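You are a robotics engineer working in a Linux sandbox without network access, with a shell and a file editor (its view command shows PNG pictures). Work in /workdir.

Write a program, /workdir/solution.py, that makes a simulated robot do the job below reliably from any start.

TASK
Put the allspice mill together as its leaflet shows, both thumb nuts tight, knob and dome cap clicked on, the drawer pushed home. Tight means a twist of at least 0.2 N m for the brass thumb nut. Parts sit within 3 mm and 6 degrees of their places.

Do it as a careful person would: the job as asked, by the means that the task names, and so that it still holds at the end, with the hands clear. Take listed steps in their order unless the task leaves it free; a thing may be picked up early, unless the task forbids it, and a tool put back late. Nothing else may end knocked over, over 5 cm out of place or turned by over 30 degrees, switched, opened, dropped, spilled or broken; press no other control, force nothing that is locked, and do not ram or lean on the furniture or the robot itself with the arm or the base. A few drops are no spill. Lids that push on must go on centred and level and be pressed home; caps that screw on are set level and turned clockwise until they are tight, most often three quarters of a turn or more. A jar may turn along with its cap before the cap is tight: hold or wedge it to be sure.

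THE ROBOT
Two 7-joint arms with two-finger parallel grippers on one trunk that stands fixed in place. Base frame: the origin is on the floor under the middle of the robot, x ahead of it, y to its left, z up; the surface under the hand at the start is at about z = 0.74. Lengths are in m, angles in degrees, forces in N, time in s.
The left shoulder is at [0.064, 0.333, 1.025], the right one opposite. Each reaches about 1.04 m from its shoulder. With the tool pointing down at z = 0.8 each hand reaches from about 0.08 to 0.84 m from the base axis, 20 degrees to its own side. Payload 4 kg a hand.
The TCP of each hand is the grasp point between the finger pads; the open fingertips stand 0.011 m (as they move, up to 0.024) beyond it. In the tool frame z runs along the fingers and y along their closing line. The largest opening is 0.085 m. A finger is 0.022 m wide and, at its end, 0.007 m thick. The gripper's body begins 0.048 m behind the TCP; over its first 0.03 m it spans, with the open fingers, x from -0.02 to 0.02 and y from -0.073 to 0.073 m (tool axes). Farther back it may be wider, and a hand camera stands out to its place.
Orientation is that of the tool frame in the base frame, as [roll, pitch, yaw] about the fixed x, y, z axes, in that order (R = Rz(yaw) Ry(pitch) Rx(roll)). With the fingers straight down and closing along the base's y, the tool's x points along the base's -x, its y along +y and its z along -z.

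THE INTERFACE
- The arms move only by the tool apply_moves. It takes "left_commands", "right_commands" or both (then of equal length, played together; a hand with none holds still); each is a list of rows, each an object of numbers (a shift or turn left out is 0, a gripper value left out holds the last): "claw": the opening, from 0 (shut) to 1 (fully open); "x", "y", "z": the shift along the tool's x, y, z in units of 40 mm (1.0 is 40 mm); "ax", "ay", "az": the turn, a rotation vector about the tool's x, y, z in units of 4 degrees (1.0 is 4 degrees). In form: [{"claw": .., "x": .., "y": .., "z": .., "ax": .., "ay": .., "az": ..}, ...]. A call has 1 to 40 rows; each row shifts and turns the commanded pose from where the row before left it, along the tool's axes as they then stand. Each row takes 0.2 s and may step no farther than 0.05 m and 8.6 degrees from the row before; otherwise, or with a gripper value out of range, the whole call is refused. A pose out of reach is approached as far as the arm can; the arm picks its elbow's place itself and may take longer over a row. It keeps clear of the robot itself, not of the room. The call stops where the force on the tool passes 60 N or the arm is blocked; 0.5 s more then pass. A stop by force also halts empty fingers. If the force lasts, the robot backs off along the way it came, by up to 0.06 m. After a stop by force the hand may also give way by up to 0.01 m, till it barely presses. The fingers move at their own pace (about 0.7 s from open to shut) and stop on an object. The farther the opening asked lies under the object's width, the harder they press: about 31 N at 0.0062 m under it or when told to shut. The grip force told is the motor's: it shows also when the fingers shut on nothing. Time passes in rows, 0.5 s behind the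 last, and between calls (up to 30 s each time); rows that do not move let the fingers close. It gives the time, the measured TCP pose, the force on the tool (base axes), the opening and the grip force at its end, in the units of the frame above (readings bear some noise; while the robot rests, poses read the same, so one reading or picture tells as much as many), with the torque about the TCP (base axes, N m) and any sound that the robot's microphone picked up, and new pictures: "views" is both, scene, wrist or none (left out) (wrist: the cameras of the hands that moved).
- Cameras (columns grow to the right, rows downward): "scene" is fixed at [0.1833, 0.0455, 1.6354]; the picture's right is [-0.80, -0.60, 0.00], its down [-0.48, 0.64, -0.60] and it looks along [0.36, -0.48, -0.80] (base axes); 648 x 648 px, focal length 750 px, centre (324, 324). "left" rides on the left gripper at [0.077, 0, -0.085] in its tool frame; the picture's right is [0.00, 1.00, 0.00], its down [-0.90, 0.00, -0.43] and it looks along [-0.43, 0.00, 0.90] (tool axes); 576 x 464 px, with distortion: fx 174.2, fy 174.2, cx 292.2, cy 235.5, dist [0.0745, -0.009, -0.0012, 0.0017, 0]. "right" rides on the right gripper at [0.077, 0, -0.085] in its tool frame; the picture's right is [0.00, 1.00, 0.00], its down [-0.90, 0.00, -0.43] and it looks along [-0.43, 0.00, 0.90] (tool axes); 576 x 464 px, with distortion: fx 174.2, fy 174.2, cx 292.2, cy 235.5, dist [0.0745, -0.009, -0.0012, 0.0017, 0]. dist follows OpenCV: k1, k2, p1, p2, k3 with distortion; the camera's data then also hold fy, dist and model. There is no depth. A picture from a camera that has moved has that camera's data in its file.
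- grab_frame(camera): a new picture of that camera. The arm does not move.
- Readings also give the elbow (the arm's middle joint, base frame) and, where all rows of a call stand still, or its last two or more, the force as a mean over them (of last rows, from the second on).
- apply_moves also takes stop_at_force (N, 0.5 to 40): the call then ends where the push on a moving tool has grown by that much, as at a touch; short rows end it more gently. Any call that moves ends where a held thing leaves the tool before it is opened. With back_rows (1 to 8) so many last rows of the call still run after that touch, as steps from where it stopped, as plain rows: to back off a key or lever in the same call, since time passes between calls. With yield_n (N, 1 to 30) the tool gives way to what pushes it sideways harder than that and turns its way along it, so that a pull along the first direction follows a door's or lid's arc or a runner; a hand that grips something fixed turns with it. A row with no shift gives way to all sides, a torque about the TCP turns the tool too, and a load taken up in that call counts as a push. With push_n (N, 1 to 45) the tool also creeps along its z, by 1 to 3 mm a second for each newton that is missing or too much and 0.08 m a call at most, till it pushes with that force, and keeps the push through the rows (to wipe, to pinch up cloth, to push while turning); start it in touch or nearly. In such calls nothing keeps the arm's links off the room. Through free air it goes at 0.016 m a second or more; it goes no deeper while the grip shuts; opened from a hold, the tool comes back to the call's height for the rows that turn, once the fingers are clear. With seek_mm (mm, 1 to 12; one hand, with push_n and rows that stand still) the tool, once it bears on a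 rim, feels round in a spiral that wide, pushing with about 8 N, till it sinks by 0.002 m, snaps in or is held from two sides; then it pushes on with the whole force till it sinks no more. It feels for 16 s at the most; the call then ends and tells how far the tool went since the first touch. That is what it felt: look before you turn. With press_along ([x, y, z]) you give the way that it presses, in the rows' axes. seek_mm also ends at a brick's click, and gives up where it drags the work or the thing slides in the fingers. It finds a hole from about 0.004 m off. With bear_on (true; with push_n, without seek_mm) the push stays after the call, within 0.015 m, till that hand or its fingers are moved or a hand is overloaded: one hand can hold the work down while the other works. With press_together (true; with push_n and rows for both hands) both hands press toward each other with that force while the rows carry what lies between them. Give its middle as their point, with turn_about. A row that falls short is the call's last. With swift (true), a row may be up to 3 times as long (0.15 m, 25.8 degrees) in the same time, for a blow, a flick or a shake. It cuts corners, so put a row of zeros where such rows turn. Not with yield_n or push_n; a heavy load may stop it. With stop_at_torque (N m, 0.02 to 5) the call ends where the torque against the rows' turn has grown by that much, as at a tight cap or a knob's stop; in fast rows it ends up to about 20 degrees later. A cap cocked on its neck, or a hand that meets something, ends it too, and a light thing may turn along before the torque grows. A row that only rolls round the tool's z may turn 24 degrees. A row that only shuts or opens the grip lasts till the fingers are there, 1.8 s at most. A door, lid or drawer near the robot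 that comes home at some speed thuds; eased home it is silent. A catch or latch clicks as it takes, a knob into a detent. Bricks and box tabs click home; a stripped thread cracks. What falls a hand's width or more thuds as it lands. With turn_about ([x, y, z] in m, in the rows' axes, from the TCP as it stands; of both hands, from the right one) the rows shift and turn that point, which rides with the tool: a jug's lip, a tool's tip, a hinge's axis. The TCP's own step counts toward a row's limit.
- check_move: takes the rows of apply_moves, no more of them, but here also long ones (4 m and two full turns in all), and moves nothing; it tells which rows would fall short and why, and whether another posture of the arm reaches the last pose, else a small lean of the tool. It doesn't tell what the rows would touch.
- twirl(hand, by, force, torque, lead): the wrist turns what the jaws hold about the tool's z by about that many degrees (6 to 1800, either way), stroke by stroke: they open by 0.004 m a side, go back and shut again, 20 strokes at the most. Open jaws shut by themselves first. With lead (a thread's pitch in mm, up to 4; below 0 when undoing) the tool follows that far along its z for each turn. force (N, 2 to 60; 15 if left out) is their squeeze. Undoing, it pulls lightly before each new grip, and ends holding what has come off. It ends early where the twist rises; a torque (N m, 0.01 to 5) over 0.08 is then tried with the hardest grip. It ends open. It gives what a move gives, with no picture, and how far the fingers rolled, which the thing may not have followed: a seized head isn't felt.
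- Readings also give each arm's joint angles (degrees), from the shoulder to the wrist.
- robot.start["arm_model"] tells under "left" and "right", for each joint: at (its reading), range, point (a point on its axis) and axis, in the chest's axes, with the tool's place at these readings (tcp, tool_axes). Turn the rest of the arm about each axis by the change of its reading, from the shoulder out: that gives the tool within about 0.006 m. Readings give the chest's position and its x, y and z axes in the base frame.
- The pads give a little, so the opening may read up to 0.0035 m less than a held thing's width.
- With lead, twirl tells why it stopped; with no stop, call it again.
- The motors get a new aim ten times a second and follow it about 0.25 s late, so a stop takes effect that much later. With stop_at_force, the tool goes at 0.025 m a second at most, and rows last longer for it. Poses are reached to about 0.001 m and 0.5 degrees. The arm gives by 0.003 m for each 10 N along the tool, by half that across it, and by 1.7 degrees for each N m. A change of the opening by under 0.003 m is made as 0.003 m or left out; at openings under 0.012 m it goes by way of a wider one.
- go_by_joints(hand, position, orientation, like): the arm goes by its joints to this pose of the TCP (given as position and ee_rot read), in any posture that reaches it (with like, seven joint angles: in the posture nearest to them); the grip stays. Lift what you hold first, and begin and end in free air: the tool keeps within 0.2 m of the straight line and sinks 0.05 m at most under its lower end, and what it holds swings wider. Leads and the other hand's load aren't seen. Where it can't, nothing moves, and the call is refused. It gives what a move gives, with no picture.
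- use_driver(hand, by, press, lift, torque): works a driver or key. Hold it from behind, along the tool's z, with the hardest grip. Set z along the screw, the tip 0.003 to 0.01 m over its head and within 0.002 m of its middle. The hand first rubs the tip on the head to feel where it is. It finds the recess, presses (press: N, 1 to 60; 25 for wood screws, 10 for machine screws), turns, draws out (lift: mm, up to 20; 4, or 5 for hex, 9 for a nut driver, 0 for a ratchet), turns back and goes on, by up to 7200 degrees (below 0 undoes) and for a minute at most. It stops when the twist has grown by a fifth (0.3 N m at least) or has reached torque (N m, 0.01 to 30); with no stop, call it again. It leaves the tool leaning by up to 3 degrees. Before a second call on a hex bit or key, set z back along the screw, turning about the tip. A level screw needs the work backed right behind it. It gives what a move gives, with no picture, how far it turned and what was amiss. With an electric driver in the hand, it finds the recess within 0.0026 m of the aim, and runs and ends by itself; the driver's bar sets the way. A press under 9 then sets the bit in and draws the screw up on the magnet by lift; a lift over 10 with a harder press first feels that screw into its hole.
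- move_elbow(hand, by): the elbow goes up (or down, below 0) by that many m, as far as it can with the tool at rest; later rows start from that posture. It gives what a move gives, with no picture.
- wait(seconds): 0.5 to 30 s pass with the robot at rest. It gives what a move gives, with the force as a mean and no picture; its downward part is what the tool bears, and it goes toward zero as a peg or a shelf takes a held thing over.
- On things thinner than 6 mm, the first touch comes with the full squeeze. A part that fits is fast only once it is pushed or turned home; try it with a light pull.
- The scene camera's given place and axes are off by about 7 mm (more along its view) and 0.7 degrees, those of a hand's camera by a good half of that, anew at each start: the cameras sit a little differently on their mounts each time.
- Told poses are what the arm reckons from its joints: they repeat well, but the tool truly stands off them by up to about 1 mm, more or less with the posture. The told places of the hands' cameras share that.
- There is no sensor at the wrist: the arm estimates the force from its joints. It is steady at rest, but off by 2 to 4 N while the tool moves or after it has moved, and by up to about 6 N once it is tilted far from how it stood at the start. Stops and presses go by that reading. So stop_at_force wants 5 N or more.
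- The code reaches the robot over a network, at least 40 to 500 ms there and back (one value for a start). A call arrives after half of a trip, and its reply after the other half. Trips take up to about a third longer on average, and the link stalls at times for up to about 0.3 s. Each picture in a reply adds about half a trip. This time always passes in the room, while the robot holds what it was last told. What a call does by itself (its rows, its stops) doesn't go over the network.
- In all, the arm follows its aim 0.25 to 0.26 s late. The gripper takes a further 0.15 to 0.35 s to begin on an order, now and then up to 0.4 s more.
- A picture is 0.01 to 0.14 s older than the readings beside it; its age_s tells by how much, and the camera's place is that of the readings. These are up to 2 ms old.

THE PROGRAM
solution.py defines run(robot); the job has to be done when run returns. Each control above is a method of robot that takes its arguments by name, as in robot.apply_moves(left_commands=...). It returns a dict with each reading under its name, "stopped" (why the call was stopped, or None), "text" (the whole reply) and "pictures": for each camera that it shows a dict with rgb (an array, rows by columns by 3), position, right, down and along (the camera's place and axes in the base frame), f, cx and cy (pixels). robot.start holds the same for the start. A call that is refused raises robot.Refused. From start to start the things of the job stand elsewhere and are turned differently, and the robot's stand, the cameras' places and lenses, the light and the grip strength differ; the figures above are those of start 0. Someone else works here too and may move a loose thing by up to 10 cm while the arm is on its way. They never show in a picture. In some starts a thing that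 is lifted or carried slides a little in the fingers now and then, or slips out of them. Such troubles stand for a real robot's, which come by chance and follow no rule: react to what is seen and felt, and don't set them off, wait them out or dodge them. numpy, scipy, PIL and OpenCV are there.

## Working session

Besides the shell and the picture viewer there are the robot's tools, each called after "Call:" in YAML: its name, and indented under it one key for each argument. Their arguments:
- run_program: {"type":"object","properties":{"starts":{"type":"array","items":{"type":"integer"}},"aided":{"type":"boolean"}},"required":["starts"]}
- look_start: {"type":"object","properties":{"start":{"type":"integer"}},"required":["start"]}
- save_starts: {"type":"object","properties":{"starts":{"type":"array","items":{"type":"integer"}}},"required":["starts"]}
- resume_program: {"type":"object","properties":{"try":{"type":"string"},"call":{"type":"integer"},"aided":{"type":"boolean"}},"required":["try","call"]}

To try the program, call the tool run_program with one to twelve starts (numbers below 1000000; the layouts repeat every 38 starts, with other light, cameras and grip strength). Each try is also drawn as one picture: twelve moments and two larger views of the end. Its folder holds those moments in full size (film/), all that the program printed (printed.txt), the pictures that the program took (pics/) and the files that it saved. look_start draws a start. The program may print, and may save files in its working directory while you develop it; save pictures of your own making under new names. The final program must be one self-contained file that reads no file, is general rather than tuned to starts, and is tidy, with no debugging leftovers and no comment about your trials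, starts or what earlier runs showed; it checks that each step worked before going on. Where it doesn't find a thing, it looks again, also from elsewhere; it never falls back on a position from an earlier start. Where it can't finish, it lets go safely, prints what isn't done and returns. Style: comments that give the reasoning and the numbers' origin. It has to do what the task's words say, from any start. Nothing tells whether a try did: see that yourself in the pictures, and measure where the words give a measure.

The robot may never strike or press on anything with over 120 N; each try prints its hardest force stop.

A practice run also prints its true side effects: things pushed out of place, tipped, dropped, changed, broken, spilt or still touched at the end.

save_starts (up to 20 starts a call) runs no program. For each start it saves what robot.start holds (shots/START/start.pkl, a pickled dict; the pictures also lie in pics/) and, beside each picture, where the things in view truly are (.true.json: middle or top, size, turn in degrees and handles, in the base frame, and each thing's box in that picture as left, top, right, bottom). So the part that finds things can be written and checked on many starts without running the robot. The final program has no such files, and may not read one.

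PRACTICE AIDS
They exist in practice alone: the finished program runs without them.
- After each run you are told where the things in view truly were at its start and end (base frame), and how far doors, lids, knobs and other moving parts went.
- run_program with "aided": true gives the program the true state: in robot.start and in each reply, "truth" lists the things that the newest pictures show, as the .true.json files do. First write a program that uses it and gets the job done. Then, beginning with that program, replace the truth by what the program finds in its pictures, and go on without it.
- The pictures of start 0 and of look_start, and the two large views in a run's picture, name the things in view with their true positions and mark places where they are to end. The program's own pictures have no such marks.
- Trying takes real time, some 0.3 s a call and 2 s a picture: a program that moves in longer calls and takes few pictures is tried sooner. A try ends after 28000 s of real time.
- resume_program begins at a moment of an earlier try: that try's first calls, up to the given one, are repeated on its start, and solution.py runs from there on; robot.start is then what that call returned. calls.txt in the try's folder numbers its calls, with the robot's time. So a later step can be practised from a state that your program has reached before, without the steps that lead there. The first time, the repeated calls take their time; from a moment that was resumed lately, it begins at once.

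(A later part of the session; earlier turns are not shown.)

```bash
cd /workdir && cat tools/build.py && wc -l src/*.py && cat tmp/x1.py
```

```text
import glob,sys
def source(extra=()):
    return ''.join(open(f).read() for f in sorted(glob.glob('/workdir/src/[a-y]_*.py'))+list(extra))
if __name__=='__main__':
    open('/workdir/mill.py','w').write(source())
    if len(sys.argv)>1: open('/workdir/solution.py','w').write(source(sys.argv[2:]))
  177 src/a_geometry.py
   41 src/b_parts.py
  142 src/c_camera.py
  107 src/d_fit.py
  107 src/e_search.py
  115 src/f_hand.py
  689 total


import pickle
def run(robot):
    h = Hand(robot); log = []; TT = {}
    def upd():
        for t in h.reply.get('truth') or []: TT[t['name']] = t
    def show(tag): print(tag, h.reply['clock'], np.round(h.T[:3, 3], 1), round(h.yaw, 1), round(h.tilt, 1), 'F', h.force, 'T', h.reply['right_wrist_torque'], 'w', round(h.width, 1), h.reply['right_joint angles'], h.reply['right_elbow'], h.stopped)
    def shot(tag): h.view(); upd(); log.append((tag, {k: v for k, v in h.reply.items() if k != 'text'}))
    print(h.shoulder, h.reach, h.length)
    L = read_pose(robot.start, 'left')
    robot.apply_moves(left_commands=rows_through(L, between(L, tool_pose((350, 300, 1120), 0))))
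    for r, azs in ((420, np.linspace(35, -55, 8)), (655, np.linspace(-38, 26, 9))):
        for az in azs:
            T = tool_pose(np.r_[h.shoulder[:2] + r * np.array([np.cos(np.radians(az)), np.sin(np.radians(az))]), 990], 90 + az)
            h.follow(h.swing(h.T, h.yaw, T, 90 + az), look=True); shot('survey')
    show('surveyed')
    b = TT['walnut mill box']; B = flat(b['centre'][0] * 1000, b['centre'][1] * 1000, 740, b['yaw'])
    y0 = 20 + (b['yaw'] - 20) % 90
    for yaw in (y0, y0 + 90, y0 + 180):
        T = h.within_reach(tool_pose(apply(B, (0, 0, 185)), yaw, 0) @ flat(20))
        h.follow(h.swing(h.T, h.yaw, T, yaw), look=True); shot('box')
    pickle.dump(log, open('log.pkl', 'wb'))
    if abs(wrap(b['yaw'] - 90)) < 12:
        yaw = b['yaw'] + 180
        T = tool_pose(apply(B, (0, 0, 68 + 1 + fingertip(48))), yaw)
        h.follow(h.swing(h.T, h.yaw, moved(T, (0, 0, 90)), yaw), width=66); show('above')
        h.go(moved(T, (0, 0, 12))); h.go(T, 3, stop_at_force=8); show('down')
        h.grip(36); show('gripped')
        h.follow(between(h.T, moved(h.T, (0, 0, 10)), 2) + [moved(h.T, (0, 0, 10))] * 4, stop_at_force=35, look=True); show('lifted'); upd(); print(TT['walnut mill box'])
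        h.follow(h.swing(h.T, h.yaw, moved(h.T, (-70, 0, 0)), h.yaw), stop_at_force=25, look=True); show('pulled'); upd(); print(TT['walnut mill box'])
        if not h.stopped:
            h.follow(between(h.T, h.T @ flat(yaw=90), turn_step=4), stop_at_torque=1.5, look=True); show('turned'); upd(); print(TT['walnut mill box'])
        h.go(moved(h.T, (0, 0, -10)), 2, stop_at_force=15); show('set')
        h.grip(66); h.go(moved(h.T, (0, 0, 100)), look=True); show('end')
```

```bash
cd /workdir && cat src/a_geometry.py src/b_parts.py src/c_camera.py
```

```text
import functools
import itertools

import cv2
import numpy as np
from scipy.spatial.transform import Rotation

cv2.setNumThreads(1)

# ---------------------------------------------------------------------------
# Poses: 4 x 4 matrices, in millimetres and degrees
# ---------------------------------------------------------------------------

UP = np.array([0.0, 0.0, 1.0])


def pose(place=(0, 0, 0), turn=(0, 0, 0)):
    """A pose from a place and a rotation vector."""
    T = np.eye(4)
    T[:3, :3] = cv2.Rodrigues(np.radians(np.asarray(turn, float)))[0]
    T[:3, 3] = place
    return T


def flat(x=0.0, y=0.0, z=0.0, yaw=0.0):
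    """The pose of something that stands upright."""
    return pose((x, y, z), (0, 0, yaw))


def inv(T):
    return np.linalg.inv(T)


def apply(T, points):
    return np.asarray(points, float) @ T[:3, :3].T + T[:3, 3]


def moved(T, shift):
    return pose(shift) @ T


def turn_of(T):
    return np.degrees(Rotation.from_matrix(T[:3, :3]).as_rotvec())


def yaw_of(T):
    return np.degrees(np.arctan2(T[1, 0], T[0, 0]))


def lean_of(T):
    return np.degrees(np.arccos(np.clip(T[2, 2], -1, 1)))


def wrap(angle, period=360):
    return (angle + period / 2) % period - period / 2


def norm(v):
    return np.linalg.norm(v, axis=-1)


def apart(A, B):
    """How far two poses lie from each other, seen from above."""
    return norm(A[:2, 3] - B[:2, 3])


# ---------------------------------------------------------------------------
# Solids: they tell how far a point is from them, and where a camera sees edges
# ---------------------------------------------------------------------------

def line(a, b, step):
    """Points along a straight edge and its direction; the rounded ends are left out."""
    a, b = np.array(a, float), np.array(b, float)
    length = norm(b - a)
    share = (np.arange(n := max(int(length / step), 1)) + 1) / (n + 1)
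    return np.hstack([a + share[:, None] * (b - a), np.tile((b - a) / length, (n, 1))])


class Block:
    def __init__(self, x, y, z):
        self.spans = x, y, z
        self.middle = np.mean(self.spans, axis=1)
        self.half = np.abs(np.diff(self.spans)[:, 0]) / 2

    def distance(self, points):
        out = np.abs(points - self.middle) - self.half
        return np.maximum(np.maximum(out[..., 0], out[..., 1]), out[..., 2])

    def corners(self):
        return np.array(list(itertools.product(*self.spans)), float)

    def edges(self, eye, step):
        return np.vstack([line(a, b, step) for a, b in itertools.combinations(self.corners(), 2) if np.sum(a != b) == 1])


class Lathe:
    """A turned shape, given by (radius, height) pairs from the foot up; `at` is its pose in the part."""

    def __init__(self, *profile, at=flat()):
        self.r, self.z = np.array(profile, float).T
        self.at, self.back = at, inv(at)

    def distance(self, points):
        x, y, z = np.moveaxis(apply(self.back, points), -1, 0)
        return np.maximum(np.hypot(x, y) - np.interp(z, self.z, self.r), np.maximum(self.z[0] - z, z - self.z[-1]))

    def corners(self):
        a = np.radians(np.arange(0, 360, 30))
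        return apply(self.at, np.vstack([np.c_[r * np.cos(a), r * np.sin(a), z + 0 * a] for r, z in zip(self.r, self.z)]))

    def edges(self, eye, step):
        ex, ey, ez = apply(self.back, eye)
        off, bearing = max(np.hypot(ex, ey), 1e-3), np.arctan2(ey, ex)
        sides = np.c_[np.diff(self.z), -np.diff(self.r)]
        normals = np.vstack([(0, -1), sides / norm(sides)[:, None], (0, 1)])
        found = []
        for i, (r, z) in enumerate(zip(self.r, self.z)):
            # A rim shows if it is sharp, or where the surface turns away from the eye.
            a = np.linspace(0, 2 * np.pi, max(int(2 * np.pi * r / step), 4), endpoint=False)
            c, s = np.cos(bearing + a), np.sin(bearing + a)
            below, above = (nr * (off * np.cos(a) - r) + nz * (ez - z) > 0 for nr, nz in normals[i:i + 2])
            shows = (below != above) | (normals[i] @ normals[i + 1] < 0.6)
            found.append(np.c_[r * c, r * s, z + 0 * a, -s, c, 0 * a][shows])
            # The flank above it shows along the two lines that the eye grazes.
            nr, nz = normals[i + 1]
            if nr > 0 and abs(graze := (nr * r - nz * (ez - z)) / (nr * off)) < 1:
                for b in (bearing - np.arccos(graze), bearing + np.arccos(graze)):
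                    ends = [(self.r[j] * np.cos(b), self.r[j] * np.sin(b), self.z[j]) for j in (i, i + 1)]
                    found.append(line(*ends, step))
        e = np.vstack(found)
        return np.hstack([apply(self.at, e[:, :3]), e[:, 3:] @ self.at[:3, :3].T])


def cylinder(r, z0, z1, x=0, y=0):
    return Lathe((r, z0), (r, z1), at=flat(x, y))


class Shape:
    """Solids with holes taken out of them."""

    def __init__(self, *solids, holes=()):
        self.solids, self.holes = solids, holes
        self.points = np.vstack([s.corners() for s in solids])
        self.height = self.points[:, 2].max()
        self.radius = norm(self.points[:, :2]).max()

    def distance(self, points):
        d = np.min([s.distance(points) for s in self.solids], axis=0)
        for hole in self.holes:
            d = np.maximum(d, -hole.distance(points))
        return d

    def on_surface(self, points):
        """Which points are neither buried nor in thin air."""
        inside = self.distance(points[:, None] + Block(*[(-0.3, 0.3)] * 3).corners()) < 0
        return inside.any(axis=1) & ~inside.all(axis=1)

    def hides(self, points, eye):
        """Which of the points lie behind this shape, found by walking their lines of sight."""
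        way = (eye - points) / norm(eye - points)[:, None]
        size = np.hypot(self.radius, self.height)
        walked = np.maximum(-np.sum(points * way, axis=1) - size, 0.6)
        hidden = np.zeros(len(points), bool)
        going = np.flatnonzero(norm(np.cross(points, way)) < size)
        while len(going):
            at = points[going] + walked[going, None] * way[going]
            d = self.distance(at)
            hidden[going] = d < -0.1
            walked[going] += np.maximum(d, 0.6 + walked[going] / 20)
            going = going[(d >= -0.1) & (np.sum(at * way[going], axis=1) < size)]
        return hidden

    def edges(self, eye, step):
        """Points on the edges that show from the eye, each with the edge's direction."""
        e = np.vstack([s.edges(eye, step) for s in (*self.solids, *self.holes)])
        e = e[self.on_surface(e[:, :3])]
        return e[~self.hides(e[:, :3], eye)]


# ---------------------------------------------------------------------------
# The mill's parts, as measured in the hand camera's pictures. z = 0 is a part's foot.
# ---------------------------------------------------------------------------

def around(half):
    return -half, half


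POST = 52  # the two posts stand this far from the middle, along the box's x; the drawer side is its -y
PIN = 72  # from the crank's square hole to the pin for the knob, along the crank's x

SHAPES = dict(
    box=Shape(Block(around(69.5), around(69.5), (0, 10)),
              Block(around(59.5), around(57.7), (10, 53.7)),
              Block(around(65.9), around(62.9), (53.7, 67.5)),
              cylinder(24.2, 67.5, 74.4),
              *[cylinder(5.7, 67.5, 113.9, x) for x in around(POST)],
              *[cylinder(2.8, 113.9, 132.2, x) for x in around(POST)],
              holes=[cylinder(21, 67.5, 76), Block(around(30), around(3.2), (67.5, 76)),
                     *[cylinder(2.8, 56, 67.5, 0, y) for y in (-10.2, 0, 10.2)],
                     Block(around(26.9), (-57.7, 30), (10, 53))]),
    burr=Shape(cylinder(19.7, 0, 20), Block(around(24), around(3), (0, 6.2)), holes=[Lathe((14, 0), (16.6, 20))]),
    spindle=Shape(cylinder(2.5, 0, 11), Lathe((12.4, 11), (5.6, 33)), cylinder(3.9, 33, 92),
                  Block(around(2.9), around(2.9), (92, 106)), cylinder(2.55, 106, 118)),
    hopper=Shape(cylinder(28.1, 0, 46.1), holes=[cylinder(26, 0, 46.1)]),
    bridge=Shape(Block(around(65.9), around(12), (0, 7.7)),
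                 holes=[cylinder(6.5, 0, 7.7), *[cylinder(3.5, 0, 7.7, x) for x in around(POST)]]),
    nut=Shape(cylinder(8, 0, 4.5), cylinder(12.9, 4.5, 13.8), holes=[cylinder(3.2, 0, 13.8)]),
    bush=Shape(cylinder(5.8, 0, 7.6), cylinder(9.3, 7.6, 19.4), holes=[cylinder(4.35, 0, 19.4)]),
    ring=Shape(cylinder(16.9, 0.5, 13.6), holes=[cylinder(4.4, 0, 13.6)]),
    crank=Shape(Block(around(9.75), around(9.75), (0, 13.6)), Block((9.75, 73.5), around(7.5), (0, 4.5)),
                cylinder(7.5, 0, 4.5, 73.5), cylinder(2.45, 4.5, 19, PIN),
                holes=[Block(around(3.25), around(3.25), (0, 13.6))]),
    cap=Shape(Lathe((8.6, 0), (8.7, 12), (6.7, 16.7), (0.5, 17.8))),
    knob=Shape(Lathe((8.4, 0), (11.3, 5.7), (12, 11.7), (12.4, 17.7), (11.9, 22.7), (10.4, 26.2), (0.5, 27.8))),
    drawer=Shape(Block(around(25.8), (-27, 54), (0, 39)), Block(around(28.7), (-33.5, -27), (0, 39.5)),
                 Lathe((4.7, 0), (8.1, 7), (9, 11), (8.9, 15), (5.1, 18), (0.5, 18.8), at=pose((0, -33.5, 22), (90, 0, 0))),
                 holes=[Block(around(23), (-27, 51.2), (3.6, 39))]),
)


# ---------------------------------------------------------------------------
# The gripper and its camera
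# ---------------------------------------------------------------------------

OPEN = 85.0
# Where the camera is told to sit on the tool (columns: the picture's right, down, along).
TOLD_MOUNT = pose((76.9, 0, -85), (0, -25.48, 0)) @ flat(yaw=90)


def fingertip(width):
    """How far the fingertips stand beyond the TCP: the fingers swing on 57 mm links."""
    return np.sqrt(57 ** 2 - (width / 2 - 5.6) ** 2) - 32.5


def gripper_blocks(width):
    """Pads, finger backs, links and body in the tool frame, at this opening."""
    y, z = width / 2, fingertip(width)
    blocks = [Block(around(20), around(max(y + 31, 61)), (-95, -48))]
    for s in (-1, 1):
        blocks += [Block(around(11), (s * y, s * (y + 7)), (z - 38, z)),
                   Block(around(12), (s * (y + 5), s * (y + 14)), (z - 38, z - 11)),
                   Block(around(14), (s * (y + 5), s * (y + 22)), (z - 45, z - 26)),
                   Block(around(20), (s * (y + 1), s * (y + 31)), (-48, z - 38))]
    return blocks


class View:
    """One picture of the hand camera, with the tool's pose and the camera's place on the tool."""

    def __init__(self, picture, width, mount=TOLD_MOUNT):
        told = np.eye(4)
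        axes = np.array([picture['right'], picture['down'], picture['along']]).T
        told[:3, :3] = Rotation.from_matrix(axes).as_matrix()
        told[:3, 3] = np.asarray(picture['position']) * 1000
        self.tool = told @ inv(TOLD_MOUNT)
        self.mount, self.width = mount, width
        self.rgb = np.asarray(picture['rgb'])
        self.focal = np.array([picture['f'], picture.get('fy', picture['f'])])
        self.centre = np.array([picture['cx'], picture['cy']])
        self.dist = np.asarray(picture.get('dist', np.zeros(5)), float)

    @property
    def camera(self):
        return self.tool @ self.mount

    def pixels(self, points):
        """Where points that are given in the camera's frame show in the picture."""
        x, y = np.moveaxis(points[..., :2] / np.maximum(points[..., 2:], 1), -1, 0)
        k1, k2, p1, p2, _ = self.dist
        r2 = np.minimum(x * x + y * y, 6)  # 6 lies beyond the picture's corners
        gain = 1 + k1 * r2 + k2 * r2 * r2
        return np.stack([x * gain + 2 * p1 * x * y + p2 * (r2 + 2 * x * x),
                         y * gain + p1 * (r2 + 2 * y * y) + 2 * p2 * x * y], -1) * self.focal + self.centre

    def project(self, points):
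        return self.pixels(apply(inv(self.camera), points))

    def field(self):
        return edge_field(self.rgb)

    def free(self):
        """1 where the picture shows the room, 0 on the gripper and along the border."""
        mask = np.zeros(self.rgb.shape[:2], np.uint8)
        mask[4:-4, 4:-4] = 1
        for block in gripper_blocks(self.width):
            hull = cv2.convexHull(self.pixels(apply(inv(self.mount), block.corners())).astype(np.int32))
            cv2.fillConvexPoly(mask, hull, 0)
        return cv2.erode(mask, np.ones((5, 5), np.uint8))


def sample(image, uv, how=cv2.INTER_LINEAR):
    """The image's values at a table of pixel places."""
    return cv2.remap(image, uv.astype(np.float32), None, how)


# Brightness and two colour differences. Hue counts more than in plain RGB, as steel is about as bright as the wood.
CHANNELS = np.array([[1 / 3, 1 / 3, 1 / 3], [1, 0, -1], [0.5, -1, 0.5]])


def edge_field(rgb):
    """Per pixel a complex number: its angle is twice the edge normal's, its size goes to 1 at clear edges.

    Contrast is taken as a ratio, so shade and sun count alike; wood grain stays well under the 0.05 a pixel
    at which the size is one half."""
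    level = cv2.transform(np.log(rgb.astype(np.float32) + 25), CHANNELS)
    gx, gy = (cv2.Scharr(level, cv2.CV_32F, dx, 1 - dx, scale=1 / 32) for dx in (1, 0))
    xx, yy, xy = (cv2.transform(p, np.ones((1, 3))) for p in (gx * gx, gy * gy, gx * gy))
    return np.dstack([xx - yy, 2 * xy]) / (xx + yy + 0.05 ** 2)[..., None]


# ---------------------------------------------------------------------------
# Fitting shapes to the edges in pictures
# ---------------------------------------------------------------------------

class Outline:
    """The edges that a shape at about a known pose shows in one view."""

    def __init__(self, view, shape, T, hidden_by=(), held=False):
        self.view = view
        eye = view.camera[:3, 3]
        self.scale = (inv(view.camera) @ T)[2, 3] / view.focal[0]  # mm a pixel
        e = shape.edges(apply(inv(T), eye), max(1.5 * self.scale, 0.8))
        points = apply(T, e[:, :3])
        shows = np.ones(len(e), bool)
        for other, where in hidden_by:
            shows &= ~other.hides(apply(inv(where), points), apply(inv(where), eye))
        free = np.ones(view.rgb.shape[:2], np.uint8) if held else view.free
        if len(e):
            shows &= sample(free, view.project(points)[None], cv2.INTER_NEAREST)[0] > 0
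        self.points, self.along = e[shows, :3], e[shows, 3:]
        self.share = shows.mean() if len(e) else 0.0

    def draw(self, T, mount=None):
        """The points' pixels with the shape at T, and pixels a little farther along each edge."""
        seen = inv(self.view.camera if mount is None else self.view.tool @ mount) @ T
        return [self.view.pixels(apply(seen, self.points + along * self.along)) for along in (0, 0.1)]

    def score(self, T, shifts=np.zeros((1, 3))):
        """How well the picture's edges agree with the shape at T, for each of these shifts."""
        uv, farther = self.draw(T)
        normals = (farther - uv)[:, ::-1] * (1, -1) / np.maximum(norm(farther - uv), 1e-9)[:, None]
        some = slice(None, None, 1 + len(uv) // 150)
        points = apply(inv(self.view.camera) @ T, self.points[some])
        return agreement(self.view.field, self.view.pixels(points + (shifts @ self.view.camera[:3, :3])[:, None]), normals[some])


def nearest_edges(rgb, uv, normals, reach):
    """How far along each normal the best edge lies (pixels), and how clear it is (0 to 1)."""
    steps = np.arange(-reach - 0.75, reach + 0.8, 0.25)
    profile = sample(rgb.astype(np.float32), uv[:, None] + steps[:, None] * normals[:, None], cv2.INTER_CUBIC)
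    slope = norm((profile[:, 4:] - profile[:, :-4]) @ CHANNELS.T)
    left, middle, right, steps = slope[:, :-2], slope[:, 1:-1], slope[:, 2:], steps[3:-3]
    peaks = np.where((middle > left) & (middle >= right), middle, 0)
    best = np.argmax(peaks / (1 + (2 * steps / reach) ** 2), axis=1)
    left, middle, right, peak = (a[np.arange(len(uv)), best] for a in (left, middle, right, peaks))
    between = (right - left) / np.maximum(2 * (2 * middle - left - right), 1e-6)
    contrast = peak / (profile[np.arange(len(uv)), best + 3].mean(axis=1) + 25)
    return steps[best] + 0.25 * np.clip(between, -1, 1), contrast ** 2 / (contrast ** 2 + 0.06 ** 2)
```

```bash
cd /workdir && cat src/d_fit.py src/e_search.py src/f_hand.py
```

```text
def refine(sights, x, spread, reaches=(2, 1.5, 1.5, 1.25)):
    """Shift the numbers x until the drawn edges lie on the pictures' edges.

    `sights` are (picture, weight, draw) with draw(x) giving pixels and a second set of pixels a little farther
    along each edge. `spread` tells how far each number is likely to lie from zero."""
    x = np.array(x, float)
    for reach in reaches:
        rows, misses, weights = [], [], []
        for rgb, weight, draw in sights:
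            uv, farther = draw(x)
            normals = (farther - uv)[:, ::-1] * (1, -1) / np.maximum(norm(farther - uv), 1e-9)[:, None]
            miss, clear = nearest_edges(rgb, uv, normals, reach)
            rows.append(np.array([np.sum((draw(x + d)[0] - uv) * normals, axis=1) / 0.01
                                  for d in np.eye(len(x)) * 0.01]).T)
            misses.append(miss)
            weights.append(weight * clear)
        J, miss, weight = np.vstack(rows), np.concatenate(misses), np.concatenate(weights)
        prior, step = (0.5 / np.asarray(spread, float)) ** 2, np.zeros(len(x))
        for tolerance in (1.0, 0.5, 0.35, 0.35):  # pixels; edges that miss by more count less and less
            w = weight / (1 + ((miss - J @ step) / tolerance) ** 2)
            step = np.linalg.solve(J.T @ (J * w[:, None]) + np.diag(prior), J.T @ (w * miss) - prior * x)
        x += step
    return x


def agreement(field, uv, normals):
    """Mean match (-1 to 1) of the edge field with edges at these pixels; uv may hold many tries in its rows."""
    doubled = np.stack([normals[..., 0] ** 2 - normals[..., 1] ** 2, 2 * normals[..., 0] * normals[..., 1]], -1)
    return np.mean(np.sum(sample(field, uv) * doubled, axis=-1), axis=-1)


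def grid(*spans):
    """All combinations of values from (half range, step) pairs."""
    return np.array(list(itertools.product(*[np.arange(-(n := int(half / step)), n + 1) * step for half, step in spans])))


def on_table(T, x):
    """T shifted by x[0], x[1] and turned about its upright by x[2]."""
    return moved(T, (x[0], x[1], 0)) @ flat(yaw=x[2])


def fit(outlines, T, reach=0.0, turn=0.0):
    """The pose near T, at its height, in which a thing's outlines match best, and how well they do."""
    outlines = [o for o in outlines if len(o.points) >= 8]
    if not outlines:
        return T, 0.0
    step = min(o.scale for o in outlines)
    shares = np.array([o.share / o.scale ** 2 for o in outlines])
    shares /= shares.sum()
    shifts = np.c_[(g := grid((reach, step), (reach, step))), np.zeros(len(g))]
    turn_step = np.degrees(1.5 * step / norm(outlines[0].points[:, :2]).max())
    best = -1.0, T
    for (yaw,) in grid((turn, turn_step)):
        turned = T @ flat(yaw=yaw)
        scores = sum(share * o.score(turned, shifts) for o, share in zip(outlines, shares))
        if scores.max() > best[0]:
            best = scores.max(), moved(turned, shifts[scores.argmax()])
    T = best[1]
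    sights = [(o.view.rgb, 1.0, lambda x, o=o: o.draw(on_table(T, x))) for o in outlines]
    T = on_table(T, refine(sights, np.zeros(3), (3, 3, 5 if turn else 0.001)))
    return T, float(sum(share * o.score(T)[0] for o, share in zip(outlines, shares)))


def finger_edges():
    """Edges of the open pads and of the palm's notch, in the tool frame: the camera's own calibration target."""
    edges = []
    for s in (-1, 1):
        y = s * 42.55
        edges += [line((-10.57, y, -25), (-10.57, y, 5), 1.2), line((-7, y, 10.08), (7, y, 10.08), 1.0),
                  line((8.72, y + s, 10.08), (8.72, y + 6 * s, 10.08), 0.6),
                  line((11, y + 1.54 * s, -25), (11, y + 1.54 * s, 5), 1.5),
                  line((11, y + 2 * s, -27.08), (11, y + 7 * s, -27.08), 0.6),
                  line((9.84, 9 * s, -48.96), (9.84, 14.5 * s, -48.96), 0.4),
                  line((9.84, 1.5 * s, -50.69), (9.84, 6.5 * s, -49.35), 0.5)]
    return np.vstack(edges)


def mount_of(x):
    return TOLD_MOUNT @ pose(x[:3], x[3:6])


MOUNT_SPREAD = (3, 3, 6, 0.3, 0.3, 0.3)  # mm and degrees, from the stated tolerance of the camera's mount


def finger_sight(views):
    """The open fingers as a sight for `refine`, and the camera's offset that they give by themselves."""
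    view, edges = views[0], finger_edges()
    # The fingers stand still while the room passes behind them, so the brighter values make a clean background.
    rgb = np.sort([v.rgb for v in views], axis=0)[3 * len(views) // 4]

    def draw(x):
        back = inv(mount_of(x))
        return [view.pixels(apply(back, edges[:, :3] + along * edges[:, 3:])) for along in (0, 0.1)]

    field, x = edge_field(rgb), np.zeros(6)
    for blur, spans in ((2.0, [(10, 1), (10, 1), (22, 1.5)]), (0.7, [(2, 0.4), (2, 0.4), (3, 0.5)])):
        uv, farther = draw(x)
        normals = (farther - uv)[:, ::-1] * (1, -1) / norm(farther - uv)[:, None]
        points, shifts = apply(inv(mount_of(x)), edges[::2, :3]), grid(*spans)
        soft = cv2.GaussianBlur(field, None, blur)
        scores = np.concatenate([agreement(soft, view.pixels(points - part[:, None]), normals[::2])
                                 for part in np.array_split(shifts, 20)])
        x[:3] += shifts[scores.argmax()]
    sight = rgb, 3.0, draw
    return sight, refine([sight], x, MOUNT_SPREAD)


# ---------------------------------------------------------------------------
# Finding things on the table
# ---------------------------------------------------------------------------

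CELL = 2.0  # mm; about what a pixel covers from the survey's height
BENCH = (150, 1030), (-950, 110)  # x and y of the table that is searched: what the right arm reaches


class Plan:
    """The pictures laid over each other as a plan of the table, cut at any height.

    Edges that lie at that height fall on each other and stay; all others smear."""

    def __init__(self, views, region=BENCH):
        self.views = views
        self.origin = np.array(region)[:, 0]
        self.size = tuple(int(np.ceil((hi - lo) / CELL / 4)) * 4 for lo, hi in region)
        self.cuts = {}

    def layers(self, z):
        """Each picture as it falls on the plane z, with weights that favour near and steep views."""
        xs, ys = (lo + CELL * (np.arange(0, n, 4) + 1.5) for lo, n in zip(self.origin, self.size))
        points = np.dstack([*np.meshgrid(xs, ys), np.full((len(ys), len(xs)), z)])
        for view in self.views:
            way = view.camera[:3, 3] - points
            weight = (way[..., 2] * 300 / norm(way) ** 2) ** 3 * (way @ view.camera[:3, 2] < -0.3 * norm(way))
            uv, weight = (cv2.resize(a.astype(np.float32), self.size) for a in (view.project(points), weight))
            yield sample(view.rgb, uv), weight * cv2.erode(sample(view.free, uv, cv2.INTER_NEAREST), None)

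    def cut(self, z):
        if z not in self.cuts:
            field, total = 0, 0.01
            for rgb, weight in self.layers(z):
                field, total = field + edge_field(rgb) * weight[..., None], total + weight
            self.cuts[z] = cv2.GaussianBlur(field / total[..., None], None, 0.6)
        return self.cuts[z]

    def candidates(self, shape, foot, levels, period, count):
        """Poses in which the edges that a shape has at these levels match the cuts there."""
        edges = np.vstack([s.edges(np.array([0, 0, 1e4]), 1.0) for s in (*shape.solids, *shape.holes)])
        edges = edges[(shape.on_surface(edges[:, :3])) & (np.abs(edges[:, 5]) < 0.1)]
        layers = [edges[np.abs(edges[:, 2] - level) < 2.5] for level in levels]
        half = int(shape.radius / CELL) + 2
        fields = [cv2.copyMakeBorder(self.cut(foot + level), *[half] * 4, cv2.BORDER_CONSTANT) for level in levels]
        best, yaws = np.full(self.size[::-1], -1, np.float32), np.zeros(self.size[::-1])
        for yaw in np.arange(0, period, 5) if period else [0]:
            score = 0
            for field, layer in zip(fields, layers):
                points, along = apply(flat(yaw=yaw), layer[:, :3]), apply(flat(yaw=yaw), layer[:, 3:])
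                stencil = np.zeros((2 * half + 1, 2 * half + 1, 2), np.float32)
                cells = np.round(points[:, 1::-1] / CELL).astype(int).T + half
                np.add.at(stencil, tuple(cells), np.c_[along[:, 1] ** 2 - along[:, 0] ** 2, -2 * along[:, 0] * along[:, 1]])
                score = score + cv2.matchTemplate(field, stencil / sum(map(len, layers)), cv2.TM_CCORR)
            yaws[score > best] = yaw
            best = np.maximum(best, score)
        found = []
        for _ in range(count):
            _, score, _, (i, j) = cv2.minMaxLoc(best)
            found.append((score, flat(*(self.origin + CELL * np.array([i, j])), foot, yaws[j, i])))
            cv2.circle(best, (i, j), 6, -1, -1)
        return found


def best_outlines(views, shape, T, hidden_by=(), count=4):
    """The shape's outlines in the views that show it largest and most freely."""
    middle = apply(T, (0, 0, shape.height / 2))

    def merit(view):
        way = view.camera[:3, 3] - middle
        u, v = view.project(middle).astype(int)
        inside = way @ view.camera[:3, 2] < -40 and 0 <= v < view.rgb.shape[0] and 0 <= u < view.rgb.shape[1]
        return way[2] / norm(way) ** 2 if inside and view.free[v, u] else 0

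    ranked = sorted(((merit(v), i) for i, v in enumerate(views)), reverse=True)
    outlines = (Outline(views[i], shape, T, hidden_by) for m, i in ranked if m > 0.4 * ranked[0][0])
    return list(itertools.islice((o for o in outlines if o.share > 0.5), count))


def tint(outlines, T):
    """A thing's colour against the table around it: log ratios of brightness, red to green and blue to green."""
    ratios = []
    for outline in outlines:
        view = outline.view
        hull = cv2.convexHull(outline.draw(T)[0].astype(np.float32))
        x, y, w, h = cv2.boundingRect(hull)
        x, y = max(x - 12, 0), max(y - 12, 0)
        window = np.s_[y:y + h + 24, x:x + w + 24]
        rgb, free = view.rgb[window], view.free[window] > 0
        mask = cv2.fillConvexPoly(np.zeros(free.shape, np.uint8), np.round(hull - (x, y)).astype(np.int32), 1)
        inside, outside = cv2.erode(mask, None) > 0, free & (cv2.dilate(mask, None, iterations=3) == 0)
        if inside.any() and outside.any():
            ratios.append(np.log((np.median(rgb[inside], axis=0) + 10) / (np.median(rgb[outside], axis=0) + 10)))
    r, g, b = np.median(ratios, axis=0) if ratios else np.zeros(3)
    return np.array([g, r - g, b - g])


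def contrast(views, shape, T, bright, dark, channel=0):
    """How much brighter a thing is at some of its points than at others, in the views that show them all."""
    points, found = np.array([*bright, *dark], float), []
    for view in views:
        uv = view.project(apply(T, points))[None]
        if sample(view.free, uv, cv2.INTER_NEAREST).all() and not shape.hides(points, apply(inv(T), view.camera[:3, 3])).any():
            level = (np.log(sample(view.rgb, uv)[0] + 25.0) @ CHANNELS.T)[:, channel]
            found.append(level[:len(bright)].mean() - level[len(bright):].mean())
    return float(np.median(found)) if found else None


# ---------------------------------------------------------------------------
# The arm
# ---------------------------------------------------------------------------

FINGERS_DOWN = pose(turn=(0, 180, 0))


def tool_pose(place, yaw, tilt=0.0):
    """Fingers down. At yaw 0 the camera is on the robot's side; a tilt above 0 lowers the camera."""
    return pose(place) @ flat(yaw=yaw) @ pose(turn=(0, -tilt, 0)) @ FINGERS_DOWN


def tool_angles(T):
    """Yaw and tilt of a tool pose."""
    return np.degrees(np.arctan2(-T[0, 1], T[1, 1])), np.degrees(np.arctan2(-T[2, 0], -T[2, 2]))


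def between(A, B, step=45.0, turn_step=8.0):
    """Poses along the straight way from A to B; the default steps are just under a row's limits."""
    shift, turn = B[:3, 3] - A[:3, 3], turn_of(inv(A) @ B)
    n = max(int(np.ceil(max(norm(shift) / step, norm(turn) / turn_step))), 1)
    return [moved(A, shift * k / n) @ pose(turn=turn * k / n) for k in range(1, n + 1)]


def read_pose(reply, side):
    T = pose(np.asarray(reply[side + '_position']) * 1000)
    T[:3, :3] = Rotation.from_euler('xyz', reply[side + '_ee_rot'], degrees=True).as_matrix()
    return T


def rows_through(start, poses):
    steps = [inv(A) @ B for A, B in zip([start, *poses], poses)]
    return [dict(zip(('x', 'y', 'z', 'ax', 'ay', 'az'), map(float, (*s[:3, 3] / 40, *turn_of(s) / 4)))) for s in steps]


class Hand:
    """The right hand. Every move is planned from the measured pose, so errors don't add up."""

    def __init__(self, robot):
        self.robot = robot
        self.mount, self.biases = TOLD_MOUNT, []
        joints = robot.start['arm_model']['right']
        shoulder, elbow, wrist = np.array(joints['point'])[1::2] * 1000
        self.shoulder = np.array(robot.start['chest position']) * 1000 + shoulder @ np.array(robot.start['chest axes'])
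        self.length = norm(np.array(joints['tcp']) * 1000 - wrist)
        self.reach = norm(elbow - shoulder) + norm(wrist - elbow) - 15  # a little short of a straight elbow
        # The last joint is in the middle of its range at about yaw 140.
        self.yaw = 140 + robot.start['right_joint angles'][6]
        self.note(robot.start)

    def note(self, reply):
        self.reply = reply
        self.T = read_pose(reply, 'right')
        yaw, self.tilt = tool_angles(self.T)
        self.yaw += wrap(yaw - self.yaw)
        self.width = reply['right_width'] * 1000
        self.force = np.array(reply.get('right_mean force', reply['right_ft_force']))
        self.stopped = reply.get('stopped')

    def follow(self, poses, width=None, look=False, **options):
        """Go through the poses; tells whether the arm got to the end of them."""
        rows = rows_through(self.T, poses)
        if width is not None:
            rows[0]['claw'] = float(np.clip(width / OPEN, 0, 1))
        for i in range(0, len(rows), 40):
            if look and i + 40 >= len(rows):
                options['views'] = 'wrist'
            reply = self.robot.apply_moves(right_commands=rows[i:i + 40], **options)
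            for T in poses[i:i + 40]:
                self.yaw += wrap(tool_angles(T)[0] - self.yaw)
            self.note(reply)
            if self.stopped:
                return False
        return True

    def go(self, T, step=45.0, **options):
        return self.follow(between(self.T, T, step), **options)

    def grip(self, width, **options):
        return self.follow([self.T], width, **options)

    def view(self):
        """The picture from where the hand stands."""
        pictures = self.reply.get('pictures') or {}
        picture = pictures['right'] if 'right' in pictures else self.robot.grab_frame(camera='right')['pictures']['right']
        view = View(picture, self.width, self.mount)
        # The camera's told place is the steadier reading, but lies a constant way off the arm's own.
        self.biases.append(self.T[:3, 3] - view.tool[:3, 3])
        view.tool = moved(view.tool, np.median(self.biases, axis=0))
        return view

    def spare(self, T):
        """How much farther the arm could stretch at this pose, or fold, whichever is less."""
        far = norm(T[:3, 3] - self.length * T[:3, 2] - self.shoulder)
        return min(self.reach - far, far - 270)  # the elbow's stop keeps the wrist about 245 mm from the shoulder

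    def within_reach(self, T):
        """T, drawn level toward the shoulder or away from it as far as the arm needs."""
        wrist = T[:3, 3] - self.length * T[:3, 2] - self.shoulder
        level = norm(wrist[:2])
        wanted = np.clip(level, *np.sqrt(np.maximum(np.array([270, self.reach]) ** 2 - wrist[2] ** 2, 0)))
        return moved(T, (*wrist[:2] * (wanted / level - 1), 0))

    def swing(self, start, start_yaw, end, end_yaw):
        """Poses from start to end that turn from the one yaw to the other, however far that is."""
        (_, tilt0), (_, tilt1) = tool_angles(start), tool_angles(end)
        n = int(np.ceil(max(norm(end[:3, 3] - start[:3, 3]) / 40, np.hypot(end_yaw - start_yaw, tilt1 - tilt0) / 7.5, 1)))
        poses = [start]
        for k in np.arange(1, n + 1) / n:
            T = tool_pose(start[:3, 3] + k * (end[:3, 3] - start[:3, 3]), start_yaw + k * (end_yaw - start_yaw),
                          tilt0 + k * (tilt1 - tilt0))
            poses += between(poses[-1], self.within_reach(T if k < 1 else end), 48, 8.4)
        return poses[1:]
```

```bash
cd /workdir && sed -i 's/sys.argv\[2:\]/sys.argv[1:]/' tools/build.py && python3 tools/build.py tmp/x1.py && grep -n "def run" solution.py && python3 -c "import solution" && cat tools/viz.py tools/data.py
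```

```text
693:def run(robot):
import sys; sys.path.insert(0,'/workdir'); sys.path.insert(0,'/workdir/tools')
import mill
from mill import *
import pickle
from mont import mont
from data import load
np.set_printoptions(precision=2,suppress=True,linewidth=170)
NAMES={'walnut mill box':'box','ring burr':'burr','burr spindle':'spindle','copper hopper':'hopper','iron bridge':'bridge','brass bush':'bush','red grind ring':'ring','steel crank':'crank','catch drawer':'drawer','brass thumb nut':'nut','black dome cap':'cap','walnut crank knob':'knob'}
def tpose(t):
    n=NAMES[t['name']]; c=np.array(t['centre'])*1000
    T=flat(c[0],c[1],t['foot_top_z'][0]*1000,t['yaw'])
    if n=='crank': T=T@flat(-35.5)
    return n,T
def truths(r): return [tpose(t) for t in r.get('truth') or [] if t['name'] in NAMES]
def calmount(c): return TOLD_MOUNT@pose(np.array(c[:3])*1000,np.degrees(c[3:6]))
def mkview(r,mount=TOLD_MOUNT): return View(r['pictures']['right'],r['right_width']*1000,mount)
def crop(view,uvs,size=300,gamma=0.7,pad=6,cols=((0,255,0),(255,0,255),(255,255,0),(0,0,255)),both=False):
    a=np.vstack(uvs[:1]); lo=a.min(0)-pad; hi=a.max(0)+pad; c=(lo+hi)/2; S=size/(hi-lo).max()
    M=np.array([[S,0,size/2-c[0]*S],[0,S,size/2-c[1]*S]])
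    im=cv2.warpAffine(view.rgb[...,::-1].copy(),M,(size,size),flags=cv2.INTER_CUBIC)
    im=(255*(im/255.)**gamma).astype(np.uint8); raw=im.copy()
    for uv,col in zip(uvs,cols):
        for p in uv@M[:,:2].T+M[:,2]:
            if abs(p).max()<5000: cv2.circle(im,(int(round(p[0]*4)),int(round(p[1]*4))),3,col,-1,cv2.LINE_AA,2)
    return np.hstack([raw,im]) if both else im
import pickle,glob,numpy as np
def path(s): return glob.glob(f'/workdir/runs/0[01][0189]_start{s}/log.pkl')[0]
def load(s):
    p=[q for q in glob.glob(f'/workdir/runs/*_start{s}/log.pkl') if q.split('/')[-2][:3] in ('008','009','010','011')]
    return pickle.load(open(p[0],'rb'))
```

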